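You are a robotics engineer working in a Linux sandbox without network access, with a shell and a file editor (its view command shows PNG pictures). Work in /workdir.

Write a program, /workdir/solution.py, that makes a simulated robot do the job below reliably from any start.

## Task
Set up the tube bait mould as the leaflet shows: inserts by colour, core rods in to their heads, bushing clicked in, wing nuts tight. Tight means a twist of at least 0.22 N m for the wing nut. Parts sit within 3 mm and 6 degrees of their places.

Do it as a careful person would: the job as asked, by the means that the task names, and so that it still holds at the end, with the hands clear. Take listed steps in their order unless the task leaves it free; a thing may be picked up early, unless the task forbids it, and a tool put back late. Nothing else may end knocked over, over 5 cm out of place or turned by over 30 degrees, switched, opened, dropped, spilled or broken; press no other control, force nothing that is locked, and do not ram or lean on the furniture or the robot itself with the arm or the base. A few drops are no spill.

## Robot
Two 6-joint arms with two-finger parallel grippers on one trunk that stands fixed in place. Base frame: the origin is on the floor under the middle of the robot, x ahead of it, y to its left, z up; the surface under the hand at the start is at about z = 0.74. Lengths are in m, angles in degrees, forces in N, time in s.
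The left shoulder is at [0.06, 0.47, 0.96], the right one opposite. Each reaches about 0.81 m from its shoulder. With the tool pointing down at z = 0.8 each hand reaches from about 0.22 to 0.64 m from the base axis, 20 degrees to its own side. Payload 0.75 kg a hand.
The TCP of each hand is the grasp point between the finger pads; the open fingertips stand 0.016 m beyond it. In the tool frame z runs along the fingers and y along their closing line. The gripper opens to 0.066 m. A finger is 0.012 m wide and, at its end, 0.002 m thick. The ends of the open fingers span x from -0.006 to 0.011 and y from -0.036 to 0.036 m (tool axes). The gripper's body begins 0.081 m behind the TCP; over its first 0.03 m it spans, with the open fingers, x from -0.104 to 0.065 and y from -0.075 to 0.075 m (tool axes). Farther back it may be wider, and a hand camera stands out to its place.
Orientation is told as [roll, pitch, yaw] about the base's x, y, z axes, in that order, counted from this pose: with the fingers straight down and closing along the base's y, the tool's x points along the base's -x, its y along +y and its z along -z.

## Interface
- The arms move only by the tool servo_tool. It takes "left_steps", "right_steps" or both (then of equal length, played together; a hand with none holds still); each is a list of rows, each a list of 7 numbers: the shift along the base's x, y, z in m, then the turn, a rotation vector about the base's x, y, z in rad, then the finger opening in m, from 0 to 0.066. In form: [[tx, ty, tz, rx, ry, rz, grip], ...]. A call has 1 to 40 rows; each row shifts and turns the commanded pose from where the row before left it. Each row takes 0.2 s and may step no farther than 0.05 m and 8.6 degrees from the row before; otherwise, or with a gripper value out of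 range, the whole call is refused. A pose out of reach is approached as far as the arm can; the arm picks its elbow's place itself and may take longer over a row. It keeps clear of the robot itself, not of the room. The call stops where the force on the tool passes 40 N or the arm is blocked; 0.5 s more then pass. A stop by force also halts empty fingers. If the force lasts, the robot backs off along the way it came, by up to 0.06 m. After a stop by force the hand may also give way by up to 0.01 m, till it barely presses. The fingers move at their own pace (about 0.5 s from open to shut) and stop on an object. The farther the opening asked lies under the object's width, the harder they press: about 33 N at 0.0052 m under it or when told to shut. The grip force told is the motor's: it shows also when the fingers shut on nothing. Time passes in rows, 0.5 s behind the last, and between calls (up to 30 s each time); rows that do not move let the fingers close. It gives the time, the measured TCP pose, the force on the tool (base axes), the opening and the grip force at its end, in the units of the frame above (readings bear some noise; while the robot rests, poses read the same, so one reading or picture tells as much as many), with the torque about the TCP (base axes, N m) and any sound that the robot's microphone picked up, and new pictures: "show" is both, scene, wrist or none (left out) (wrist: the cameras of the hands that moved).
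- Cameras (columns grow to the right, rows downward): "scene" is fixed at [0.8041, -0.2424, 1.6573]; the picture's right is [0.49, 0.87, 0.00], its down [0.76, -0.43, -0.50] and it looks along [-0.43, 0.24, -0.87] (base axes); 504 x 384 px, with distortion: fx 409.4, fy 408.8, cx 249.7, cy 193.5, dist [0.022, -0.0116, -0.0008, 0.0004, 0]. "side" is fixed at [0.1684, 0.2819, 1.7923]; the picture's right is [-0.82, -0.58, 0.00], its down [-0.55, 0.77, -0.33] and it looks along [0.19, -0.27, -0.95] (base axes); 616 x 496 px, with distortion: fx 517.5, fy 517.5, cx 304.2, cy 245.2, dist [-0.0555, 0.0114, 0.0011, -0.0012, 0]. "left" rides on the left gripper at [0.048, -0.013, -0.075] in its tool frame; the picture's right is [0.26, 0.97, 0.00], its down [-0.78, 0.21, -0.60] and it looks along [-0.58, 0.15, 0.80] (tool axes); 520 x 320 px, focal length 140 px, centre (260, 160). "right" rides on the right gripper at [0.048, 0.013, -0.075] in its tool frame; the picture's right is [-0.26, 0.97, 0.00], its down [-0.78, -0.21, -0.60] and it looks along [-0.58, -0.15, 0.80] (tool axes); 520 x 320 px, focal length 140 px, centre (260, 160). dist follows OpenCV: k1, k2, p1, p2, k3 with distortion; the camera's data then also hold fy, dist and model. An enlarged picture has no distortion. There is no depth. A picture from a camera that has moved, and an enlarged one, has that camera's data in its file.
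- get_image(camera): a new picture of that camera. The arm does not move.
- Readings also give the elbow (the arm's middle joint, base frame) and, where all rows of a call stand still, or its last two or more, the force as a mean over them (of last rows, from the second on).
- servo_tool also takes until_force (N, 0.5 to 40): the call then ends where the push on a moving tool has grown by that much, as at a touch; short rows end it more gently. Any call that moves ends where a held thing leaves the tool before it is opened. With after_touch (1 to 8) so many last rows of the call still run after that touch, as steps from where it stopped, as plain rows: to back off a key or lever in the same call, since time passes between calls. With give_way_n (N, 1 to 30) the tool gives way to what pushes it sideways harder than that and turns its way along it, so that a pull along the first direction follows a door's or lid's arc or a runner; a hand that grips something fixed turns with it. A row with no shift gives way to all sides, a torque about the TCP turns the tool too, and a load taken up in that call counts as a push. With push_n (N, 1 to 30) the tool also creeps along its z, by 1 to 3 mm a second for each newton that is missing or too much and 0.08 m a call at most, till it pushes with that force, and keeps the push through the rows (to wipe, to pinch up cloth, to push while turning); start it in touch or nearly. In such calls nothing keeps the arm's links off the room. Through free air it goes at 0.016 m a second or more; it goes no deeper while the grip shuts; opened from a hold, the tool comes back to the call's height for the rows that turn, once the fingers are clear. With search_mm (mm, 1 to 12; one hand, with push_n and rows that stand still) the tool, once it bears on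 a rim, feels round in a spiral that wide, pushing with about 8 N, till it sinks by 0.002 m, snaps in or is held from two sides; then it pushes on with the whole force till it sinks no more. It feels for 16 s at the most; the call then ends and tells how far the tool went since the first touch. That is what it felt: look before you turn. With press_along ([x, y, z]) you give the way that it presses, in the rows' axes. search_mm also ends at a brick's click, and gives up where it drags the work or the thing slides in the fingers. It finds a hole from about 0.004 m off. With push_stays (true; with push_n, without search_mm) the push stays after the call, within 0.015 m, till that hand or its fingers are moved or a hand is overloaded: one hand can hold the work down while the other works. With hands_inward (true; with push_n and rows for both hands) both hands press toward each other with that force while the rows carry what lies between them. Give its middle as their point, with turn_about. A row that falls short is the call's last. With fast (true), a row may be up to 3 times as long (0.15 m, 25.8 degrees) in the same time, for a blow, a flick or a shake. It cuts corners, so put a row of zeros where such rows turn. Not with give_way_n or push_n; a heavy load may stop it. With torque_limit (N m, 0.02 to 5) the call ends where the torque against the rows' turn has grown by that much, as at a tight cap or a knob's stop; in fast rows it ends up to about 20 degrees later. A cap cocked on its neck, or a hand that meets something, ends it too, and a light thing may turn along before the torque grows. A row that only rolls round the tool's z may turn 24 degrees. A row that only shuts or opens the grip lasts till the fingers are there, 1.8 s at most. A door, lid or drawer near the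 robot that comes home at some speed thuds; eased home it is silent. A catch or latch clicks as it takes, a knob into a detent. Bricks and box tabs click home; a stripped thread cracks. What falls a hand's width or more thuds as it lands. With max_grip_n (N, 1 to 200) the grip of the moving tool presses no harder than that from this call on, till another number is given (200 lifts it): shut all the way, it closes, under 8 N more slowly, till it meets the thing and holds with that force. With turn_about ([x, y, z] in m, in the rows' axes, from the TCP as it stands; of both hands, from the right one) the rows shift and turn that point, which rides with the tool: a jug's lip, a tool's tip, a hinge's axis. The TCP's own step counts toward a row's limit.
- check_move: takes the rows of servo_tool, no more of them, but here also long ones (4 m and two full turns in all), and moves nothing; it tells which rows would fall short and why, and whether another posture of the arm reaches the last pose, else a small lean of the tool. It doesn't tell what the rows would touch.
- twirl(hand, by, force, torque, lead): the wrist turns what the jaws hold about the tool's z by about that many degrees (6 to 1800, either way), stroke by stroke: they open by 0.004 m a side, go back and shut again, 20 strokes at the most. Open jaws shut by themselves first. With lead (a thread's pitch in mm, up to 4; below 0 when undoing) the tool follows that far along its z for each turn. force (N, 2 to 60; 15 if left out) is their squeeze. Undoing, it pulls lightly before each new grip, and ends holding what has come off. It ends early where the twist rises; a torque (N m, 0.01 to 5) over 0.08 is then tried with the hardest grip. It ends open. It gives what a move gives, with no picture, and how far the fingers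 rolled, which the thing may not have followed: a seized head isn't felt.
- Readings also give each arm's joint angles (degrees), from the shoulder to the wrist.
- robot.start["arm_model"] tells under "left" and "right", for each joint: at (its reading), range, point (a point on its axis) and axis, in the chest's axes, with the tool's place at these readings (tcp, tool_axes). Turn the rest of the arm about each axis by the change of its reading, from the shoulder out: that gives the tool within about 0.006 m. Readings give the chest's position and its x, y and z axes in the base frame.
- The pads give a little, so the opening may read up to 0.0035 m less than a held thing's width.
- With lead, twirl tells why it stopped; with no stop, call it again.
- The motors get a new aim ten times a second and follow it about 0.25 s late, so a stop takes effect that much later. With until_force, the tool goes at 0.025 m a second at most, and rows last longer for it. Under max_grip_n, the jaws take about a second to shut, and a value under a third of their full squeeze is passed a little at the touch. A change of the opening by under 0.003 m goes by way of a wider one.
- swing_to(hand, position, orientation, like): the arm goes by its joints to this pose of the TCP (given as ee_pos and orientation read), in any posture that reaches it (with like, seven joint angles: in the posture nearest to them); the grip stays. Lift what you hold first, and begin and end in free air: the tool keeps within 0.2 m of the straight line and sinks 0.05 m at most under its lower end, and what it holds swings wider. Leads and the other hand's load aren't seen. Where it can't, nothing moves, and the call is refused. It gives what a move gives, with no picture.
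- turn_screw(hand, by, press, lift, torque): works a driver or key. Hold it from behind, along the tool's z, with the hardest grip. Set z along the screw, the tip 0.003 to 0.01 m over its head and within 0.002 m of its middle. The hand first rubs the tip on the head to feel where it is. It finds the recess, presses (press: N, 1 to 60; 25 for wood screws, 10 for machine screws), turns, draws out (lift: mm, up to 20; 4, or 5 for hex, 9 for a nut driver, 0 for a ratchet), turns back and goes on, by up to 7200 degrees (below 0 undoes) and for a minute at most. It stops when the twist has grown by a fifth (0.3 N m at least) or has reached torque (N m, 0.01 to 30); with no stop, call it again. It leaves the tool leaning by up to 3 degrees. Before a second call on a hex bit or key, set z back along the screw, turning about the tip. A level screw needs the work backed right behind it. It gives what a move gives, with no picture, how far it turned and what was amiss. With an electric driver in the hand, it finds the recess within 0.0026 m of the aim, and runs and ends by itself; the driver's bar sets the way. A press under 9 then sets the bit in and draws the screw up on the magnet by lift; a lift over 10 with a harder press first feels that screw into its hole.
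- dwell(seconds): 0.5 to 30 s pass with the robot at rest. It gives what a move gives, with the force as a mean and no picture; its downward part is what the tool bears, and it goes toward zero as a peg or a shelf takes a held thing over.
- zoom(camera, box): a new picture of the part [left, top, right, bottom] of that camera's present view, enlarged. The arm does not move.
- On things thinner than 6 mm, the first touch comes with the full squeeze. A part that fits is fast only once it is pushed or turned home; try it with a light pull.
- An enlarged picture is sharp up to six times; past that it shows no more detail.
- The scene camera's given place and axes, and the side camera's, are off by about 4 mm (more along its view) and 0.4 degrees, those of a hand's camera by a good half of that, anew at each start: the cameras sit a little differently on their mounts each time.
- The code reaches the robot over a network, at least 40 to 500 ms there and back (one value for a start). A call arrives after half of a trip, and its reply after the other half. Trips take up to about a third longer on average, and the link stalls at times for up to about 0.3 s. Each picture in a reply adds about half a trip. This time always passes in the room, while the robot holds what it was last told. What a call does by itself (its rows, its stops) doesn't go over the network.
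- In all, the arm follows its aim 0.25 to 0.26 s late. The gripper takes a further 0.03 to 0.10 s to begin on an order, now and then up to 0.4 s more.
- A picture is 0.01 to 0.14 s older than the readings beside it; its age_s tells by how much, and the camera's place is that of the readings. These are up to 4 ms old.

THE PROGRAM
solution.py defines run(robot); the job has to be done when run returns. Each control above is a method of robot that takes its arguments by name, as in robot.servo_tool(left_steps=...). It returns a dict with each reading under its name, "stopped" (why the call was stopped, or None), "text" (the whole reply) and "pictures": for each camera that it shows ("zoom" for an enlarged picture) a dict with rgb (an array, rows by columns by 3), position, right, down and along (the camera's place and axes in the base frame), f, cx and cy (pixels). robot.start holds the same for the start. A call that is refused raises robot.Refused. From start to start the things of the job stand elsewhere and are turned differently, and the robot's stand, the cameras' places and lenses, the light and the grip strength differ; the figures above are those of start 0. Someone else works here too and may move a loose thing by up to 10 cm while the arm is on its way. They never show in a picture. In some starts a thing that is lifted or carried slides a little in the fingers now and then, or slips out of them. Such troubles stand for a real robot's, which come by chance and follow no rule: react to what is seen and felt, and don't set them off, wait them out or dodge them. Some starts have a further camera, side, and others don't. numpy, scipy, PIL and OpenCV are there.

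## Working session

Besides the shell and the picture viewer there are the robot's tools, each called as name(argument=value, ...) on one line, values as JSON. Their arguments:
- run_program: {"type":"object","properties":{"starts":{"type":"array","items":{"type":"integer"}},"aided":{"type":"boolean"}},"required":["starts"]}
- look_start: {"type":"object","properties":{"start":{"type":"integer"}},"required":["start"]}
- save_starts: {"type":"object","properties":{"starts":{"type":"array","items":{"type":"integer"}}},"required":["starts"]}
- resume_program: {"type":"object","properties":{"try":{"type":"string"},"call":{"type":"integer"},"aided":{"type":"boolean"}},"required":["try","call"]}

Start 0 reads:
clock: 0.0
left_ee_pos: [0.3228, 0.1432, 1.0078]
left_orientation: [0.7, 0.6, -0.1]
left_force: [-0.2, 0.4, 0.0]
left_ft_torque: [0.04, -0.01, 0.01]
left_width: 0.0663
left_grasp_force: 0.0
left_joint angles: [51.2, 12.8, 0.0, 83.3, 0.0, 84.8, 51.0]
left_elbow: [0.1366, 0.3761, 1.2382]
right_ee_pos: [0.3368, -0.1026, 1.0421]
right_orientation: [-0.6, 0.4, 0.3]
right_force: [0.4, -0.4, 0.1]
right_ft_torque: [0.0, 0.02, 0.03]
right_width: 0.0658
right_grasp_force: 0.0
right_joint angles: [53.0, 21.1, 0.0, 64.5, 0.0, 95.2, 52.7]
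right_elbow: [0.1574, -0.3408, 1.2193]
chest position: [0.0001, -0.0002, 0.9601]
chest axes: [[1.0, 0.0004, 0.0], [-0.0004, 1.0, 0.0], [0.0, 0.0, 1.0]]
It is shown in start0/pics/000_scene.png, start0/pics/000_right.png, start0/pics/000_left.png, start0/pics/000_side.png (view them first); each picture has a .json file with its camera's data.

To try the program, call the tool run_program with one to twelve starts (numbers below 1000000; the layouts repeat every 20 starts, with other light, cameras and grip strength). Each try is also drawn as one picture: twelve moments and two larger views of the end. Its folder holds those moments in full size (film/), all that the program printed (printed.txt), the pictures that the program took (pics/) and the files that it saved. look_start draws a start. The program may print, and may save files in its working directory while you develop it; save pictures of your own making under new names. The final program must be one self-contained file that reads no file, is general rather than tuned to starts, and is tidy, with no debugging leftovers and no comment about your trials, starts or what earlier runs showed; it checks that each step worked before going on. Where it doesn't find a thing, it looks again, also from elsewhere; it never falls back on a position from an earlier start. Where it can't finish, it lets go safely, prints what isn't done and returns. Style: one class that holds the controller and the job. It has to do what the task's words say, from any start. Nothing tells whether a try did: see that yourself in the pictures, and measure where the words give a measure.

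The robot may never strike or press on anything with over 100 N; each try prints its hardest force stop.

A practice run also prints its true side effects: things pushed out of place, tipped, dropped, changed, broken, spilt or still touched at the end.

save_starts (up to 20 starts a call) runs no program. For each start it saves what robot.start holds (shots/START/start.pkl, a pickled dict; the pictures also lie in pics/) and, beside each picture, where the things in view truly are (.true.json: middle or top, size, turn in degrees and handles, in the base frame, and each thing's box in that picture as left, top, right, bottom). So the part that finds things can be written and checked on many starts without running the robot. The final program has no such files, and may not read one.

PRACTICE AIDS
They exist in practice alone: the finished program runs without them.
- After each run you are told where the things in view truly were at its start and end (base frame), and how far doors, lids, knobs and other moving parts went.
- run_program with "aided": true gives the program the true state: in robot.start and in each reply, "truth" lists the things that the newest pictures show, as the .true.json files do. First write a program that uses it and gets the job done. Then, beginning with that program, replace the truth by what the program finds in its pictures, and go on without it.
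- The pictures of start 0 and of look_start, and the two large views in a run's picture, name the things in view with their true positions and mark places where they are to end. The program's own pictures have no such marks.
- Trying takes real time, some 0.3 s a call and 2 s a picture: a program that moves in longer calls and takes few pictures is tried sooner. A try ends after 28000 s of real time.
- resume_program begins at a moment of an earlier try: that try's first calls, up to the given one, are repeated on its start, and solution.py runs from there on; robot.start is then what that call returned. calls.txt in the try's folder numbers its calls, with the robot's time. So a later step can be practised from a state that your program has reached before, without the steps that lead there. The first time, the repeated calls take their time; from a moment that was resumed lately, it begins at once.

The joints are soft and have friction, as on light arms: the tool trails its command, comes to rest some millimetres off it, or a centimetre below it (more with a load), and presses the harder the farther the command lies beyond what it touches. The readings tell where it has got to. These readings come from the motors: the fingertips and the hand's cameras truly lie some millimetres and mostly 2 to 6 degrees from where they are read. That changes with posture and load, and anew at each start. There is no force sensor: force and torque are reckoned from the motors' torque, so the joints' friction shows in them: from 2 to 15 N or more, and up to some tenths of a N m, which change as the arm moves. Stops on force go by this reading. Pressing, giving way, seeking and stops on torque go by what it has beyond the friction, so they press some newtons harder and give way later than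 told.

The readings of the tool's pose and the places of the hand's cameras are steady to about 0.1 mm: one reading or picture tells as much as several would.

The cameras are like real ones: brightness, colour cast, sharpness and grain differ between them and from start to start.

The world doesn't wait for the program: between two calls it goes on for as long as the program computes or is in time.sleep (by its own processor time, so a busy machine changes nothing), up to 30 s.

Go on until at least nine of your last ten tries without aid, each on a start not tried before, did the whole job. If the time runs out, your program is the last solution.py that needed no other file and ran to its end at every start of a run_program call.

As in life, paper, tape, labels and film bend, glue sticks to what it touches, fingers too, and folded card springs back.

```bash
cd /workdir; ls -laR . | head -60; cat start0/pics/*.json | head -200; nproc; free -g; python3 -V
```

```text
.:
total 16
drwxr-xr-x  4 agent agent 4096 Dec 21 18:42 .
drwxr-xr-x 22 root  root  4096 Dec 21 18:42 ..
drwxr-xr-x  2 agent agent 4096 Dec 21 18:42 pics
drwxr-xr-x  3 agent agent 4096 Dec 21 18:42 start0

./pics:
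total 8
drwxr-xr-x 2 agent agent 4096 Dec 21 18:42 .
drwxr-xr-x 4 agent agent 4096 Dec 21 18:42 ..

./start0:
total 12
drwxr-xr-x 3 agent agent 4096 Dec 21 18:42 .
drwxr-xr-x 4 agent agent 4096 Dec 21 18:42 ..
drwxr-xr-x 2 agent agent 4096 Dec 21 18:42 pics

./start0/pics:
total 1196
drwxr-xr-x 2 agent agent   4096 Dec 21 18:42 .
drwxr-xr-x 3 agent agent   4096 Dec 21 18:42 ..
-rw-r--r-- 1 agent agent    196 Jan  1  1970 000_left.json
-rw-r--r-- 1 agent agent 221833 Jan  1  1970 000_left.png
-rw-r--r-- 1 agent agent    199 Jan  1  1970 000_right.json
-rw-r--r-- 1 agent agent 232103 Jan  1  1970 000_right.png
-rw-r--r-- 1 agent agent    275 Jan  1  1970 000_scene.json
-rw-r--r-- 1 agent agent 298644 Jan  1  1970 000_scene.png
-rw-r--r-- 1 agent agent    276 Jan  1  1970 000_side.json
-rw-r--r-- 1 agent agent 441094 Jan  1  1970 000_side.png
{"position": [0.2752, 0.1298, 1.0836], "right": [-0.2532, 0.9673, 0.014], "down": [0.7825, 0.1963, 0.5909], "along": [0.5688, 0.1606, -0.8066], "f": 140.3, "cx": 260.0, "cy": 160.0, "age_s": 0.03}{"position": [0.2884, -0.0898, 1.1166], "right": [0.2513, 0.9679, -0.0129], "down": [0.7815, -0.195, 0.5926], "along": [0.5711, -0.159, -0.8053], "f": 140.3, "cx": 260.0, "cy": 160.0, "age_s": 0.051}{"position": [0.8041, -0.2424, 1.6573], "right": [0.4926, 0.8702, 0.0], "down": [0.7554, -0.4276, -0.4966], "along": [-0.4322, 0.2446, -0.868], "f": 409.4, "cx": 249.7, "cy": 193.5, "fy": 408.8, "dist": [0.022, -0.0116, -0.0008, 0.0004, 0], "model": "radial", "age_s": 0.033}{"position": [0.1684, 0.2819, 1.7923], "right": [-0.8165, -0.5774, 0.0], "down": [-0.5459, 0.772, -0.3255], "along": [0.188, -0.2658, -0.9455], "f": 517.5, "cx": 304.2, "cy": 245.2, "fy": 517.5, "dist": [-0.0555, 0.0114, 0.0011, -0.0012, 0], "model": "radial", "age_s": 0.031}2
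               total        used        free      shared  buff/cache   available
Mem:               3           0           3           0           0           3
Swap:              0           0           0
Python 3.13.15
```

View /workdir/start0/pics/000_scene.png

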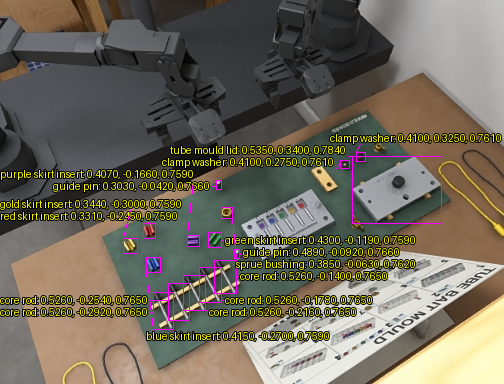

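View /workdir/start0/pics/000_side.png

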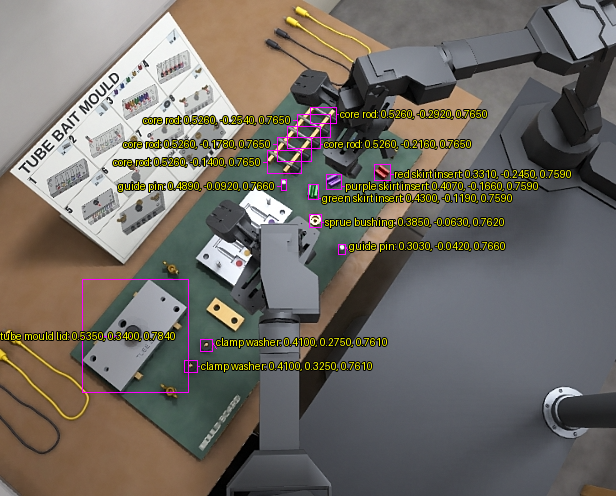

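View /workdir/start0/pics/000_left.png

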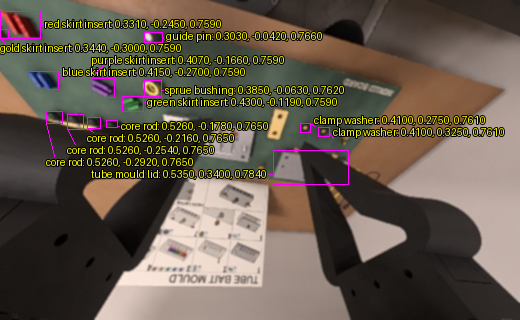

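View /workdir/start0/pics/000_right.png

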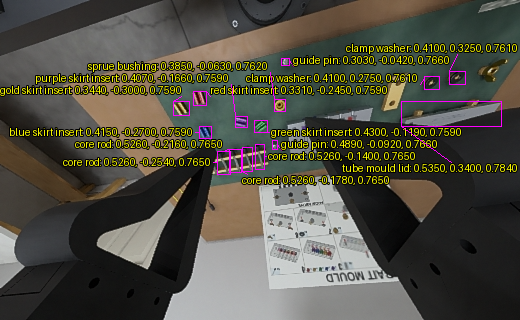

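save_starts(starts=[0,1,2,3,4,5,6,7,8,9,10,11,12,13,14,15,16,17,18,19])

```text
shots/0: start.pkl, pics/000_scene.true.json, pics/000_right.true.json, pics/000_left.true.json, pics/000_side.true.json
shots/1: start.pkl, pics/000_scene.true.json, pics/000_right.true.json, pics/000_left.true.json, pics/000_side.true.json
shots/2: start.pkl, pics/000_scene.true.json, pics/000_right.true.json, pics/000_left.true.json, pics/000_side.true.json
shots/3: start.pkl, pics/000_scene.true.json, pics/000_right.true.json, pics/000_left.true.json, pics/000_side.true.json
shots/4: start.pkl, pics/000_scene.true.json, pics/000_right.true.json, pics/000_left.true.json, pics/000_side.true.json
shots/5: start.pkl, pics/000_scene.true.json, pics/000_right.true.json, pics/000_left.true.json, pics/000_side.true.json
shots/6: start.pkl, pics/000_scene.true.json, pics/000_right.true.json, pics/000_left.true.json, pics/000_side.true.json
shots/7: start.pkl, pics/000_scene.true.json, pics/000_right.true.json, pics/000_left.true.json, pics/000_side.true.json
shots/8: start.pkl, pics/000_scene.true.json, pics/000_right.true.json, pics/000_left.true.json, pics/000_side.true.json
shots/9: start.pkl, pics/000_scene.true.json, pics/000_right.true.json, pics/000_left.true.json, pics/000_side.true.json
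shots/10: start.pkl, pics/000_scene.true.json, pics/000_right.true.json, pics/000_left.true.json, pics/000_side.true.json
shots/11: start.pkl, pics/000_scene.true.json, pics/000_right.true.json, pics/000_left.true.json, pics/000_side.true.json
shots/12: start.pkl, pics/000_scene.true.json, pics/000_right.true.json, pics/000_left.true.json, pics/000_side.true.json
shots/13: start.pkl, pics/000_scene.true.json, pics/000_right.true.json, pics/000_left.true.json, pics/000_side.true.json
shots/14: start.pkl, pics/000_scene.true.json, pics/000_right.true.json, pics/000_left.true.json, pics/000_side.true.json
shots/15: start.pkl, pics/000_scene.true.json, pics/000_right.true.json, pics/000_left.true.json, pics/000_side.true.json
shots/16: start.pkl, pics/000_scene.true.json, pics/000_right.true.json, pics/000_left.true.json, pics/000_side.true.json
shots/17: start.pkl, pics/000_scene.true.json, pics/000_right.true.json, pics/000_left.true.json, pics/000_side.true.json
shots/18: start.pkl, pics/000_scene.true.json, pics/000_right.true.json, pics/000_left.true.json, pics/000_side.true.json
shots/19: start.pkl, pics/000_scene.true.json, pics/000_right.true.json, pics/000_left.true.json, pics/000_side.true.json
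```

```bash
cd /workdir; cat > solution.py <<'EOF'
import numpy as np
from PIL import Image
def run(robot):
    print(robot.start.keys())
    print(robot.start['text'])
    print(robot.start['arm_model'])
    print([m for m in dir(robot) if not m.startswith('_')])
    for cam, box in [('side',[10,10,240,270]),('side',[20,130,130,260]),('side',[70,70,180,200]),('side',[120,15,240,150]),('side',[70,250,260,410]),('scene',[235,185,345,270]),('scene',[340,135,450,230]),('scene',[110,180,250,335]),('scene',[245,250,504,384])]:
        r = robot.zoom(camera=cam, box=box)
        print(r['text'], r['pictures']['zoom']['rgb'].shape, {k:v for k,v in r['pictures']['zoom'].items() if k!='rgb'})
EOF
```

```text
(no output)
```

run_program(starts=[0], aided=true)

```text
start 0: the program ran to its end; ended at 5 s after 9 calls; force stops 0; side effects: none; picture: runs/002_start0/film.png
truly, at the start (base frame, m): guide pin middle [0.303, -0.042, 0.766], turned -22.0 degrees; guide pin middle [0.489, -0.092, 0.766], turned -31.0 degrees; red skirt insert middle [0.331, -0.245, 0.759], turned -95.0 degrees; core rod middle [0.526, -0.14, 0.765], turned -90.0 degrees; gold skirt insert middle [0.344, -0.3, 0.759], turned -83.0 degrees; core rod middle [0.526, -0.178, 0.765], turned -90.0 degrees; green skirt insert middle [0.43, -0.119, 0.759], turned -153.0 degrees; core rod middle [0.526, -0.216, 0.765], turned -90.0 degrees; blue skirt insert middle [0.415, -0.27, 0.759], turned -90.0 degrees; core rod middle [0.526, -0.254, 0.765], turned -90.0 degrees; purple skirt insert middle [0.407, -0.166, 0.759], turned -25.0 degrees; core rod middle [0.526, -0.292, 0.765], turned -90.0 degrees; tube mould lid middle [0.535, 0.34, 0.784], turned -90.0 degrees; clamp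 washer middle [0.41, 0.275, 0.761], turned -90.0 degrees; clamp washer middle [0.41, 0.325, 0.761], turned -90.0 degrees; sprue bushing middle [0.385, -0.063, 0.762], turned 37.0 degrees
truly, at the end (base frame, m): guide pin middle [0.303, -0.042, 0.766], turned -22.0 degrees; guide pin middle [0.489, -0.092, 0.766], turned -31.0 degrees; red skirt insert middle [0.331, -0.245, 0.759], turned -95.0 degrees; core rod middle [0.526, -0.14, 0.765], turned -90.0 degrees; gold skirt insert middle [0.344, -0.3, 0.759], turned -83.0 degrees; core rod middle [0.526, -0.178, 0.765], turned -90.0 degrees; green skirt insert middle [0.43, -0.119, 0.759], turned -153.0 degrees; core rod middle [0.526, -0.216, 0.765], turned -90.0 degrees; blue skirt insert middle [0.415, -0.27, 0.759], turned -90.0 degrees; core rod middle [0.526, -0.254, 0.765], turned -90.0 degrees; purple skirt insert middle [0.407, -0.166, 0.759], turned -25.0 degrees; core rod middle [0.526, -0.292, 0.765], turned -90.0 degrees; tube mould lid middle [0.535, 0.34, 0.784], turned -90.0 degrees; clamp washer middle [0.41, 0.275, 0.761], turned -90.0 degrees; clamp washer middle [0.41, 0.325, 0.761], turned -90.0 degrees; sprue bushing middle [0.385, -0.063, 0.762], turned 37.0 degrees
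), 'down': array([-0.5459,  0.772 , -0.3255]), 'along': array([ 0.188 , -0.2658, -0.9455]), 'f': 969.8, 'cx': 607.6, 'cy': 453.6, 'age_s': 0.034}
3.78 times; it has an f, cx and cy of its own (500, 616, 3) {'position': array([0.1684, 0.2819, 1.7923]), 'right': array([-0.8165, -0.5774,  0.    ]), 'down': array([-0.5459,  0.772 , -0.3255]), 'along': array([ 0.188 , -0.2658, -0.9455]), 'f': 1956.3, 'cx': 1185.2, 'cy': 444.3, 'age_s': 0.047}
3.76 times; it has an f, cx and cy of its own (500, 616, 3) {'position': array([0.1684, 0.2819, 1.7923]), 'right': array([-0.8165, -0.5774,  0.    ]), 'down': array([-0.5459,  0.772 , -0.3255]), 'along': array([ 0.188 , -0.2658, -0.9455]), 'f': 1946.3, 'cx': 989.6, 'cy': 670.9, 'age_s': 0.046}
3.60 times; it has an f, cx and cy of its own (500, 616, 3) {'position': array([0.1684, 0.2819, 1.7923]), 'right': array([-0.8165, -0.5774,  0.    ]), 'down': array([-0.5459,  0.772 , -0.3255]), 'along': array([ 0.188 , -0.2658, -0.9455]), 'f': 1863.6, 'cx': 761.0, 'cy': 844.3, 'age_s': 0.026}
3.08 times; it has an f, cx and cy of its own (500, 616, 3) {'position': array([0.1684, 0.2819, 1.7923]), 'right': array([-0.8165, -0.5774,  0.    ]), 'down': array([-0.5459,  0.772 , -0.3255]), 'along': array([ 0.188 , -0.2658, -0.9455]), 'f': 1596.0, 'cx': 742.2, 'cy': -14.7, 'age_s': 0.029}
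4.50 times; it has an f, cx and cy of its own (383, 504, 3) {'position': array([ 0.8041, -0.2424,  1.6573]), 'right': array([0.4926, 0.8702, 0.    ]), 'down': array([ 0.7554, -0.4276, -0.4966]), 'along': array([-0.4322,  0.2446, -0.868 ]), 'f': 1841.5, 'cx': 70.9, 'cy': 38.3, 'age_s': 0.044}
4.03 times; it has an f, cx and cy of its own (383, 504, 3) {'position': array([ 0.8041, -0.2424,  1.6573]), 'right': array([0.4926, 0.8702, 0.    ]), 'down': array([ 0.7554, -0.4276, -0.4966]), 'along': array([-0.4322,  0.2446, -0.868 ]), 'f': 1649.2, 'cx': -330.9, 'cy': 235.5, 'age_s': 0.033}
2.47 times; it has an f, cx and cy of its own (383, 504, 3) {'position': array([ 0.8041, -0.2424,  1.6573]), 'right': array([0.4926, 0.8702, 0.    ]), 'down': array([ 0.7554, -0.4276, -0.4966]), 'along': array([-0.4322,  0.2446, -0.868 ]), 'f': 1010.8, 'cx': 423.6, 'cy': 33.4, 'age_s': 0.046}
1.96 times; it has an f, cx and cy of its own (383, 504, 3) {'position': array([ 0.8041, -0.2424,  1.6573]), 'right': array([0.4926, 0.8702, 0.    ]), 'down': array([ 0.7554, -0.4276, -0.4966]), 'along': array([-0.4322,  0.2446, -0.868 ]), 'f': 802.7, 'cx': 9.1, 'cy': 3.2, 'age_s': 0.035}
```

```bash
cd /workdir; ls -R runs | head -60; head -c 7000 runs/002_start0/printed.txt; cat shots/0/pics/000_scene.true.json
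```

```text
runs:
002_start0

runs/002_start0:
calls.txt
film
film.png
pics
printed.txt
solution.py

runs/002_start0/film:
00_0s.png
01_0s.png
02_0s.png
03_0s.png
04_0s.png
05_0s.png
06_5s.png
07_5s.png
08_5s.png
09_5s.png
10_5s.png
11_5s.png

runs/002_start0/pics:
000_left.json
000_left.png
000_right.json
000_right.png
000_scene.json
000_scene.png
000_side.json
000_side.png
001_zoom.json
001_zoom.png
002_zoom.json
002_zoom.png
003_zoom.json
003_zoom.png
004_zoom.json
004_zoom.png
005_zoom.json
005_zoom.png
006_zoom.json
006_zoom.png
007_zoom.json
007_zoom.png
008_zoom.json
008_zoom.png
009_zoom.json
009_zoom.png
dict_keys(['stopped', 'text', 'clock', 'left_ee_pos', 'left_orientation', 'left_force', 'left_ft_torque', 'left_width', 'left_grasp_force', 'left_joint angles', 'left_elbow', 'right_ee_pos', 'right_orientation', 'right_force', 'right_ft_torque', 'right_width', 'right_grasp_force', 'right_joint angles', 'right_elbow', 'chest position', 'chest axes', 'truth', 'pictures', 'arm_model'])
clock: 0.0
left_ee_pos: [0.3228, 0.1432, 1.0078]
left_orientation: [0.7, 0.6, -0.1]
left_force: [-0.2, 0.4, 0.0]
left_ft_torque: [0.04, -0.01, 0.01]
left_width: 0.0663
left_grasp_force: 0.0
left_joint angles: [51.2, 12.8, 0.0, 83.3, 0.0, 84.8, 51.0]
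left_elbow: [0.1366, 0.3761, 1.2382]
right_ee_pos: [0.3368, -0.1026, 1.0421]
right_orientation: [-0.6, 0.4, 0.3]
right_force: [0.4, -0.4, 0.1]
right_ft_torque: [0.0, 0.02, 0.03]
right_width: 0.0658
right_grasp_force: 0.0
right_joint angles: [53.0, 21.1, 0.0, 64.5, 0.0, 95.2, 52.7]
right_elbow: [0.1574, -0.3408, 1.2193]
chest position: [0.0001, -0.0002, 0.9601]
chest axes: [[1.0, 0.0004, 0.0], [-0.0004, 1.0, 0.0], [0.0, 0.0, 1.0]]
{'left': {'at': [51.21, 12.78, 0.01, 83.31, 0.02, 84.84, 51.02], 'range': [[-175.0, 175.0], [-104.0, 70.0], [0.0, 0.0], [2.0, 178.0], [-175.0, 175.0], [-105.0, 126.0], [-175.0, 175.0]], 'point': [[0.06, 0.47, -0.048], [0.06, 0.47, 0.0], [0.06, 0.47, 0.0], [0.138, 0.373, 0.2794], [0.2626, 0.218, 0.2582], [0.3249, 0.1405, 0.2476], [0.3237, 0.1418, 0.1428]], 'axis': [[0.0, 0.0, -1.0], [0.7794, 0.6265, 0.0], [0.0, 0.0, 0.0], [0.7794, 0.6265, 0.0], [-0.623, 0.775, 0.1061], [0.7794, 0.6265, -0.0004], [0.0105, -0.0124, 0.9999]], 'slides': [False, False, False, False, False, False, False], 'tcp': [0.3228, 0.143, 0.0478], 'tool_axes': [[-1.0, 0.0024, 0.0098], [0.0025, 0.9999, 0.0124], [-0.0097, 0.0124, -0.9999]]}, 'right': {'at': [53.0, 21.07, 0.0, 64.47, 0.03, 95.23, 52.68], 'range': [[-175.0, 175.0], [-104.0, 70.0], [0.0, 0.0], [2.0, 178.0], [-175.0, 175.0], [-105.0, 126.0], [-175.0, 175.0]], 'point': [[0.06, -0.47, -0.0481], [0.06, -0.47, 0.0], [0.06, -0.47, 0.0], [0.1583, -0.3395, 0.2585], [0.2783, -0.1802, 0.2741], [0.3383, -0.1006, 0.2819], [0.3375, -0.1017, 0.1772]], 'axis': [[0.0, 0.0, 1.0], [-0.7986, 0.6018, 0.0], [0.0, 0.0, 0.0], [-0.7986, 0.6018, 0.0], [0.6, 0.7962, 0.0778], [-0.7987, 0.6018, 0.0004], [-0.0084, -0.0104, -0.9999]], 'slides': [False, False, False, False, False, False, False], 'tcp': [0.3367, -0.1027, 0.0822], 'tool_axes': [[-1.0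, -0.0048, 0.0077], [-0.0049, 0.9999, -0.0104], [-0.0076, -0.0104, -0.9999]]}}
['Refused', 'start']
1.87 times; it has an f, cx and cy of its own (500, 616, 3) {'position': array([0.1684, 0.2819, 1.7923]), 'right': array([-0.8165, -0.5774,  0.    ]), 'down': array([-0.5459,  0.772 , -0.3255]), 'along': array([ 0.188 , -0.2658, -0.9455]), 'f': 969.8, 'cx': 607.6, 'cy': 453.6, 'age_s': 0.034}
3.78 times; it has an f, cx and cy of its own (500, 616, 3) {'position': array([0.1684, 0.2819, 1.7923]), 'right': array([-0.8165, -0.5774,  0.    ]), 'down': array([-0.5459,  0.772 , -0.3255]), 'along': array([ 0.188 , -0.2658, -0.9455]), 'f': 1956.3, 'cx': 1185.2, 'cy': 444.3, 'age_s': 0.047}
3.76 times; it has an f, cx and cy of its own (500, 616, 3) {'position': array([0.1684, 0.2819, 1.7923]), 'right': array([-0.8165, -0.5774,  0.    ]), 'down': array([-0.5459,  0.772 , -0.3255]), 'along': array([ 0.188 , -0.2658, -0.9455]), 'f': 1946.3, 'cx': 989.6, 'cy': 670.9, 'age_s': 0.046}
3.60 times; it has an f, cx and cy of its own (500, 616, 3) {'position': array([0.1684, 0.2819, 1.7923]), 'right': array([-0.8165, -0.5774,  0.    ]), 'down': array([-0.5459,  0.772 , -0.3255]), 'along': array([ 0.188 , -0.2658, -0.9455]), 'f': 1863.6, 'cx': 761.0, 'cy': 844.3, 'age_s': 0.026}
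3.08 times; it has an f, cx and cy of its own (500, 616, 3) {'position': array([0.1684, 0.2819, 1.7923]), 'right': array([-0.8165, -0.5774,  0.    ]), 'down': array([-0.5459,  0.772 , -0.3255]), 'along': array([ 0.188 , -0.2658, -0.9455]), 'f': 1596.0, 'cx': 742.2, 'cy': -14.7, 'age_s': 0.029}
4.50 times; it has an f, cx and cy of its own (383, 504, 3) {'position': array([ 0.8041, -0.2424,  1.6573]), 'right': array([0.4926, 0.8702, 0.    ]), 'down': array([ 0.7554, -0.4276, -0.4966]), 'along': array([-0.4322,  0.2446, -0.868 ]), 'f': 1841.5, 'cx': 70.9, 'cy': 38.3, 'age_s': 0.044}
4.03 times; it has an f, cx and cy of its own (383, 504, 3) {'position': array([ 0.8041, -0.2424,  1.6573]), 'right': array([0.4926, 0.8702, 0.    ]), 'down': array([ 0.7554, -0.4276, -0.4966]), 'along': array([-0.4322,  0.2446, -0.868 ]), 'f': 1649.2, 'cx': -330.9, 'cy': 235.5, 'age_s': 0.033}
2.47 times; it has an f, cx and cy of its own (383, 504, 3) {'position': array([ 0.8041, -0.2424,  1.6573]), 'right': array([0.4926, 0.8702, 0.    ]), 'down': array([ 0.7554, -0.4276, -0.4966]), 'along': array([-0.4322,  0.2446, -0.868 ]), 'f': 1010.8, 'cx': 423.6, 'cy': 33.4, 'age_s': 0.046}
1.96 times; it has an f, cx and cy of its own (383, 504, 3) {'position': array([ 0.8041, -0.2424,  1.6573]), 'right': array([0.4926, 0.8702, 0.    ]), 'down': array([ 0.7554, -0.4276, -0.4966]), 'along': array([-0.4322,  0.2446, -0.868 ]), 'f': 802.7, 'cx': 9.1, 'cy': 3.2, 'age_s': 0.035}
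{"time_s": 0.0, "things": [{"name": "guide pin", "centre": [0.303, -0.042, 0.766], "size": [0.012, 0.012, 0.03], "yaw": -22.0, "tilt": 0, "foot_top_z": [0.751, 0.781], "box": [216, 180, 221, 189]}, {"name": "guide pin", "centre": [0.489, -0.092, 0.766], "size": [0.012, 0.012, 0.03], "yaw": -31.0, "tilt": 0, "foot_top_z": [0.751, 0.781], "box": [234, 249, 239, 258]}, {"name": "red skirt insert", "centre": [0.331, -0.245, 0.759], "size": [0.02, 0.026, 0.016], "yaw": -95.0, "tilt": 0, "foot_top_z": [0.751, 0.767], "box": [143, 223, 155, 238]}, {"name": "core rod", "centre": [0.526, -0.14, 0.765], "size": [0.015, 0.015, 0.087], "yaw": -90.0, "tilt": 90, "foot_top_z": [0.757, 0.774], "box": [214, 260, 236, 293]}, {"name": "gold skirt insert", "centre": [0.344, -0.3, 0.759], "size": [0.02, 0.026, 0.016], "yaw": -83.0, "tilt": 0, "foot_top_z": [0.751, 0.767], "box": [123, 238, 137, 253]}, {"name": "core rod", "centre": [0.526, -0.178, 0.765], "size": [0.015, 0.015, 0.087], "yaw": -90.0, "tilt": 90, "foot_top_z": [0.757, 0.774], "box": [199, 267, 221, 302]}, {"name": "green skirt insert", "centre": [0.43, -0.119, 0.759], "size": [0.02, 0.026, 0.016], "yaw": -153.0, "tilt": 0, "foot_top_z": [0.751, 0.767], "box": [208, 232, 221, 247]}, {"name": "core rod", "centre": [0.526, -0.216, 0.765], "size": [0.015, 0.015, 0.087], "yaw": -90.0, "tilt": 90, "foot_top_z": [0.757, 0.774], "box": [183, 275, 205, 310]}, {"name": "blue skirt insert", "centre": [0.415, -0.27, 0.759], "size": [0.02, 0.026, 0.016], "yaw": -90.0, "tilt": 0, "foot_top_z": [0.751, 0.767], "box": [146, 257, 160, 272]}, {"name": "core rod", "centre": [0.526, -0.254, 0.765], "size": [0.015, 0.015, 0.087], "yaw": -90.0, "tilt": 90, "foot_top_z": [0.757, 0.774], "box": [168, 283, 189, 320]}, {"name": "purple skirt insert",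 "centre": [0.407, -0.166, 0.759], "size": [0.02, 0.026, 0.016], "yaw": -25.0, "tilt": 0, "foot_top_z": [0.751, 0.767], "box": [187, 235, 199, 246]}, {"name": "core rod", "centre": [0.526, -0.292, 0.765], "size": [0.015, 0.015, 0.087], "yaw": -90.0, "tilt": 90, "foot_top_z": [0.757, 0.774], "box": [153, 292, 173, 329]}, {"name": "tube mould lid", "centre": [0.535, 0.34, 0.784], "size": [0.2, 0.1, 0.042], "yaw": -90.0, "tilt": 0, "foot_top_z": [0.763, 0.805], "box": [352, 156, 441, 223]}, {"name": "clamp washer", "centre": [0.41, 0.275, 0.761], "size": [0.024, 0.024, 0.005], "yaw": -90.0, "tilt": 0, "foot_top_z": [0.759, 0.764], "box": [340, 160, 349, 168]}, {"name": "clamp washer", "centre": [0.41, 0.325, 0.761], "size": [0.024, 0.024, 0.005], "yaw": -90.0, "tilt": 0, "foot_top_z": [0.759, 0.764], "box": [356, 152, 365, 161]}, {"name": "sprue bushing", "centre": [0.385, -0.063, 0.762], "size": [0.025, 0.025, 0.023], "yaw": 37.0, "tilt": 0, "foot_top_z": [0.751, 0.774], "box": [221, 207, 232, 218]}]}
```

View /workdir/runs/002_start0/pics/001_zoom.png

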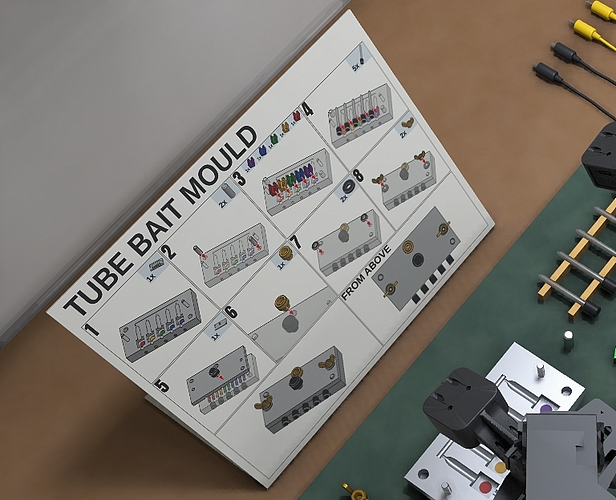

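View /workdir/runs/002_start0/pics/002_zoom.png

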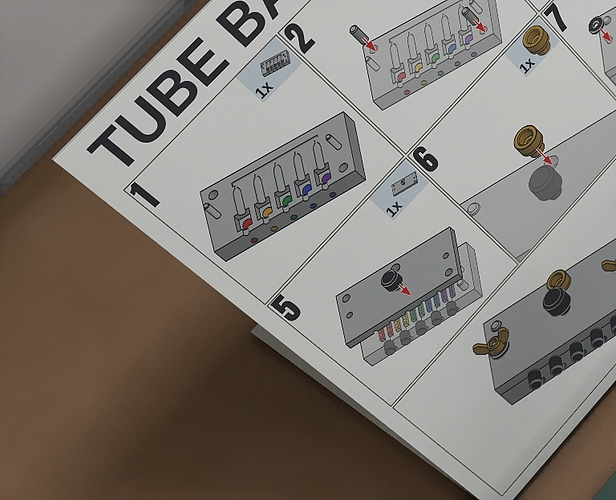

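View /workdir/runs/002_start0/pics/003_zoom.png

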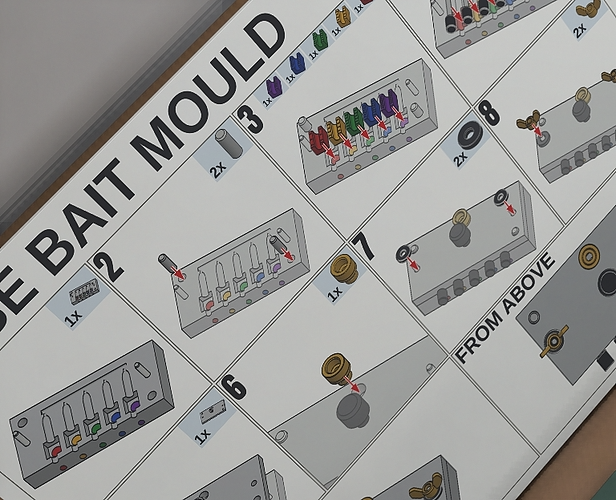

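View /workdir/runs/002_start0/pics/004_zoom.png

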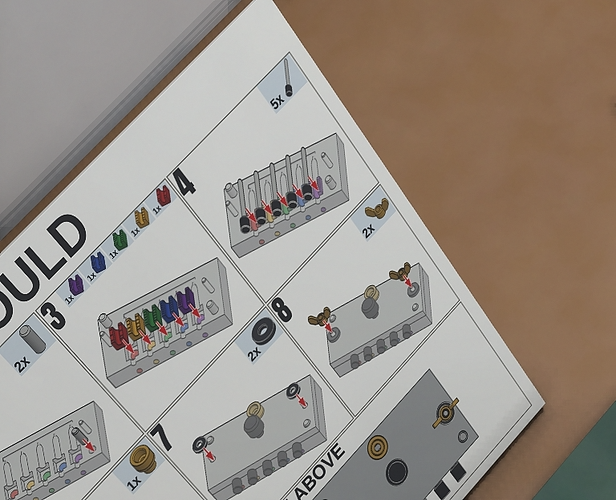

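View /workdir/runs/002_start0/pics/005_zoom.png

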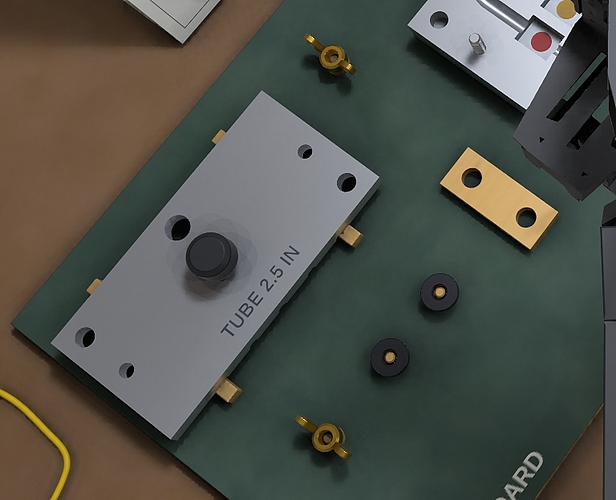

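View /workdir/runs/002_start0/pics/006_zoom.png

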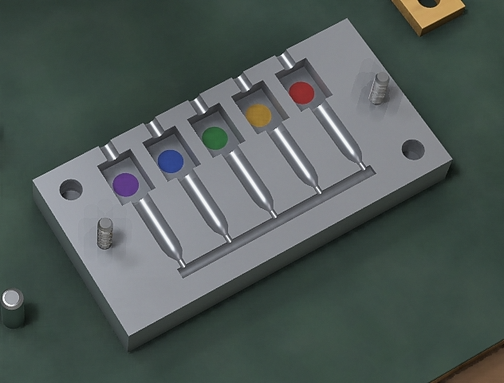

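View /workdir/runs/002_start0/pics/007_zoom.png

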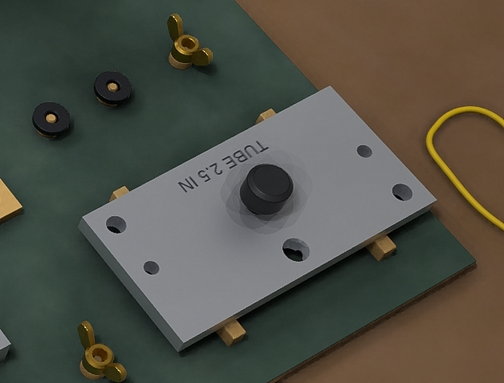

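View /workdir/runs/002_start0/pics/008_zoom.png

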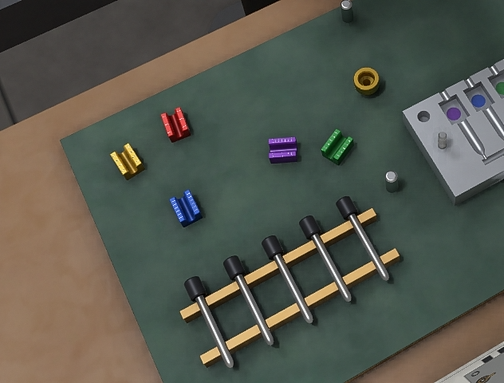

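View /workdir/runs/002_start0/film.png

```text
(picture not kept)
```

```bash
cd /workdir; mkdir -p v; cat > v/sheet.py <<'EOF'
import pickle, numpy as np, json
from PIL import Image, ImageDraw
for part in range(2):
    W=Image.new('RGB',(504*4,384*3))
    for k in range(10):
        s=part*10+k
        d=pickle.load(open(f'shots/{s}/start.pkl','rb'))
        im=Image.fromarray(d['pictures']['scene']['rgb'])
        ImageDraw.Draw(im).text((5,5),str(s),fill=(255,255,0))
        W.paste(im,((k%4)*504,(k//4)*384))
    W.save(f'v/scenes{part}.png')
for s in range(20):
    d=pickle.load(open(f'shots/{s}/start.pkl','rb'))
    print(s, list(d['pictures'].keys()))
    for c in ('scene','side'):
        if c in d['pictures']:
            p=d['pictures'][c]
            print('   ',c,p['rgb'].shape,p['position'],p['along'],p['f'])
    print('   ',d['left_ee_pos'],d['right_ee_pos'],d['chest position'],d['chest axes'][0])
EOF
python3 v/sheet.py
```

```text
0 ['scene', 'right', 'left', 'side']
    scene (384, 504, 3) [ 0.8041 -0.2424  1.6573] [-0.4322  0.2446 -0.868 ] 409.4
    side (496, 616, 3) [0.1684 0.2819 1.7923] [ 0.188  -0.2658 -0.9455] 517.5
    [0.3228, 0.1432, 1.0078] [0.3368, -0.1026, 1.0421] [0.0001, -0.0002, 0.9601] [1.0, 0.0004, 0.0]
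1 ['scene', 'right', 'left', 'side']
    scene (384, 504, 3) [0.6949 0.4217 1.6204] [-0.3804 -0.4306 -0.8184] 376.3
    side (496, 616, 3) [-0.0035  0.234   2.0968] [ 0.2681 -0.2158 -0.9389] 634.1
    [0.2652, 0.1163, 1.0836] [0.388, -0.1507, 0.9686] [-0.0, -0.0, 0.96] [1.0, 0.0004, 0.0]
2 ['scene', 'right', 'left', 'side']
    scene (384, 504, 3) [ 0.9027 -0.4704  1.5274] [-0.4913  0.4337 -0.7553] 413.3
    side (496, 616, 3) [-0.4614 -0.8343  2.0212] [ 0.5574  0.4817 -0.6762] 634.1
    [0.3292, 0.1264, 1.0301] [0.3332, -0.115, 1.0205] [-0.0, 0.0002, 0.9601] [1.0, 0.0, 0.0]
3 ['scene', 'right', 'left', 'side']
    scene (384, 504, 3) [ 0.8073 -0.2975  1.66  ] [-0.4737  0.3431 -0.8111] 371.9
    side (496, 616, 3) [ 0.1444 -0.4786  1.6282] [ 0.2926  0.5409 -0.7885] 476.0
    [0.363, 0.2895, 1.0314] [0.2873, -0.0244, 1.0493] [0.0001, -0.0001, 0.9601] [1.0, 0.0, 0.0]
4 ['scene', 'right', 'left', 'side']
    scene (384, 504, 3) [ 0.2197 -0.7031  1.3696] [ 0.1415  0.8049 -0.5763] 436.7
    side (496, 616, 3) [ 0.1755 -0.1223  1.7898] [ 0.1906  0.1345 -0.9724] 419.0
    [0.3622, 0.2081, 1.0314] [0.2789, -0.0725, 1.057] [-0.0, -0.0, 0.9599] [1.0, 0.0, 0.0]
5 ['scene', 'right', 'left', 'side']
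    scene (384, 504, 3) [ 0.869  -0.4178  1.5073] [-0.5236  0.4195 -0.7415] 415.6
    side (496, 616, 3) [-0.0305 -0.1688  2.0985] [ 0.2817  0.1342 -0.9501] 634.1
    [0.3846, 0.2785, 1.0489] [0.3455, -0.0716, 1.0386] [-0.0001, 0.0, 0.9599] [1.0, 0.0, 0.0]
6 ['scene', 'right', 'left', 'side']
    scene (384, 504, 3) [ 0.2618 -0.7468  1.4408] [ 0.1916  0.7271 -0.6593] 377.4
    side (496, 616, 3) [ 0.7119 -0.1223  1.7735] [-0.2789  0.0869 -0.9564] 495.2
    [0.267, 0.1112, 1.0697] [0.3317, -0.1192, 1.0158] [0.0001, 0.0001, 0.96] [1.0, 0.0, 0.0]
7 ['scene', 'right', 'left', 'side']
    scene (384, 504, 3) [ 0.7259 -0.5995  1.4962] [-0.4482  0.5477 -0.7065] 419.0
    side (496, 616, 3) [-0.2525 -0.7993  1.7094] [ 0.4482  0.5853 -0.6757] 634.1
    [0.3247, 0.1392, 0.9991] [0.2739, -0.0909, 1.0861] [-0.0001, 0.0, 0.9599] [1.0, 0.0004, 0.0]
8 ['scene', 'right', 'left', 'side']
    scene (384, 504, 3) [ 0.8541 -0.6123  1.4036] [-0.5529  0.5478 -0.6279] 406.8
    side (496, 616, 3) [0.1577 0.1165 1.8342] [ 0.2124 -0.1841 -0.9597] 486.8
    [0.3258, 0.134, 0.9895] [0.3127, -0.1642, 1.0837] [0.0001, 0.0001, 0.9599] [1.0, 0.0, 0.0]
9 ['scene', 'right', 'left', 'side']
    scene (384, 504, 3) [0.1892 0.523  1.6566] [ 0.2427 -0.4869 -0.839 ] 446.7
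    side (496, 616, 3) [0.6717 0.0749 1.7919] [-0.2526 -0.0545 -0.966 ] 477.1
    [0.418, 0.3276, 1.0075] [0.397, -0.1231, 0.9677] [-0.0002, -0.0002, 0.9601] [1.0, 0.0, 0.0]
10 ['scene', 'right', 'left', 'side']
    scene (384, 504, 3) [-0.2109 -0.5531  1.4403] [ 0.6148  0.5074 -0.6038] 511.3
    side (496, 616, 3) [0.1591 0.1003 1.8152] [ 0.1701 -0.1675 -0.9711] 485.9
    [0.3353, 0.1075, 0.9995] [0.3878, -0.232, 1.0088] [-0.0002, 0.0001, 0.9599] [1.0, 0.0, 0.0]
11 ['scene', 'right', 'left', 'side']
    scene (384, 504, 3) [ 0.8791 -0.3479  1.6589] [-0.4552  0.2765 -0.8464] 410.2
    side (496, 616, 3) [0.2509 0.0845 1.8384] [ 0.1914 -0.1601 -0.9684] 481.5
    [0.3657, 0.2012, 1.0007] [0.3396, -0.0943, 1.0237] [-0.0, 0.0001, 0.96] [1.0, 0.0, 0.0]
12 ['scene', 'right', 'left', 'side']
    scene (384, 504, 3) [ 0.8247 -0.5063  1.5014] [-0.4933  0.4908 -0.7182] 409.1
    side (496, 616, 3) [0.1456 0.3134 1.7633] [ 0.2284 -0.3077 -0.9236] 513.5
    [0.3152, 0.159, 1.0277] [0.3373, -0.1012, 0.9986] [0.0002, 0.0, 0.96] [1.0, 0.0, 0.0]
13 ['scene', 'right', 'left', 'side']
    scene (384, 504, 3) [ 0.8296 -0.6845  1.3918] [-0.4946  0.6352 -0.5933] 478.5
    side (496, 616, 3) [0.1764 0.1369 1.844 ] [ 0.1136 -0.1782 -0.9774] 504.0
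    [0.3317, 0.1204, 1.0381] [0.368, -0.1966, 1.0365] [0.0001, -0.0002, 0.9597] [1.0, 0.0, 0.0]
14 ['scene', 'right', 'left', 'side']
    scene (384, 504, 3) [ 0.0607 -0.7588  1.8522] [ 0.3267  0.5572 -0.7634] 511.4
    side (496, 616, 3) [0.0972 0.1764 2.1216] [ 0.2742 -0.1907 -0.9426] 634.1
    [0.3322, 0.1179, 1.0422] [0.2609, -0.1242, 1.0747] [0.0, 0.0, 0.9599] [1.0, 0.0, 0.0]
15 ['scene', 'right', 'left', 'side']
    scene (384, 504, 3) [ 0.2702 -0.7713  1.459 ] [ 0.1016  0.6951 -0.7117] 462.6
    side (496, 616, 3) [ 0.6703 -0.0841  2.1548] [-0.239   0.0262 -0.9707] 634.1
    [0.3404, 0.0913, 1.0298] [0.3286, -0.1284, 1.0438] [0.0, -0.0001, 0.9599] [1.0, 0.0, 0.0]
16 ['scene', 'right', 'left', 'side']
    scene (384, 504, 3) [ 0.7332 -0.5005  1.5534] [-0.4228  0.4582 -0.7818] 395.6
    side (496, 616, 3) [ 0.0947 -0.2666  1.7503] [ 0.2765  0.2253 -0.9342] 425.8
    [0.3682, 0.1971, 1.0285] [0.2799, -0.0676, 1.0462] [-0.0, 0.0002, 0.9601] [1.0, 0.0004, 0.0]
17 ['scene', 'right', 'left', 'side']
    scene (384, 504, 3) [ 0.6634 -0.6656  1.4422] [-0.3883  0.6199 -0.6818] 414.0
    side (496, 616, 3) [0.1119 0.2089 1.7766] [ 0.2372 -0.2912 -0.9268] 494.8
    [0.3257, 0.1352, 1.0209] [0.3272, -0.1324, 1.0464] [-0.0001, -0.0, 0.9601] [1.0, 0.0, 0.0]
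18 ['scene', 'right', 'left', 'side']
    scene (384, 504, 3) [-0.0294 -0.5562  1.5   ] [ 0.3862  0.5856 -0.7127] 459.2
    side (496, 616, 3) [-0.0064  0.0337  2.1466] [ 0.2763 -0.0273 -0.9607] 634.1
    [0.3794, 0.2405, 1.0379] [0.3515, -0.0288, 0.9985] [0.0001, 0.0, 0.96] [1.0, 0.0, 0.0]
19 ['scene', 'right', 'left', 'side']
    scene (384, 504, 3) [ 0.8163 -0.6204  1.354 ] [-0.537   0.6025 -0.5904] 405.4
    side (496, 616, 3) [-0.0718 -0.051   2.1015] [ 0.3196  0.0085 -0.9475] 634.1
    [0.2661, 0.1118, 1.0797] [0.2779, -0.0789, 1.0836] [-0.0001, -0.0002, 0.9599] [1.0, 0.0, 0.0]
```

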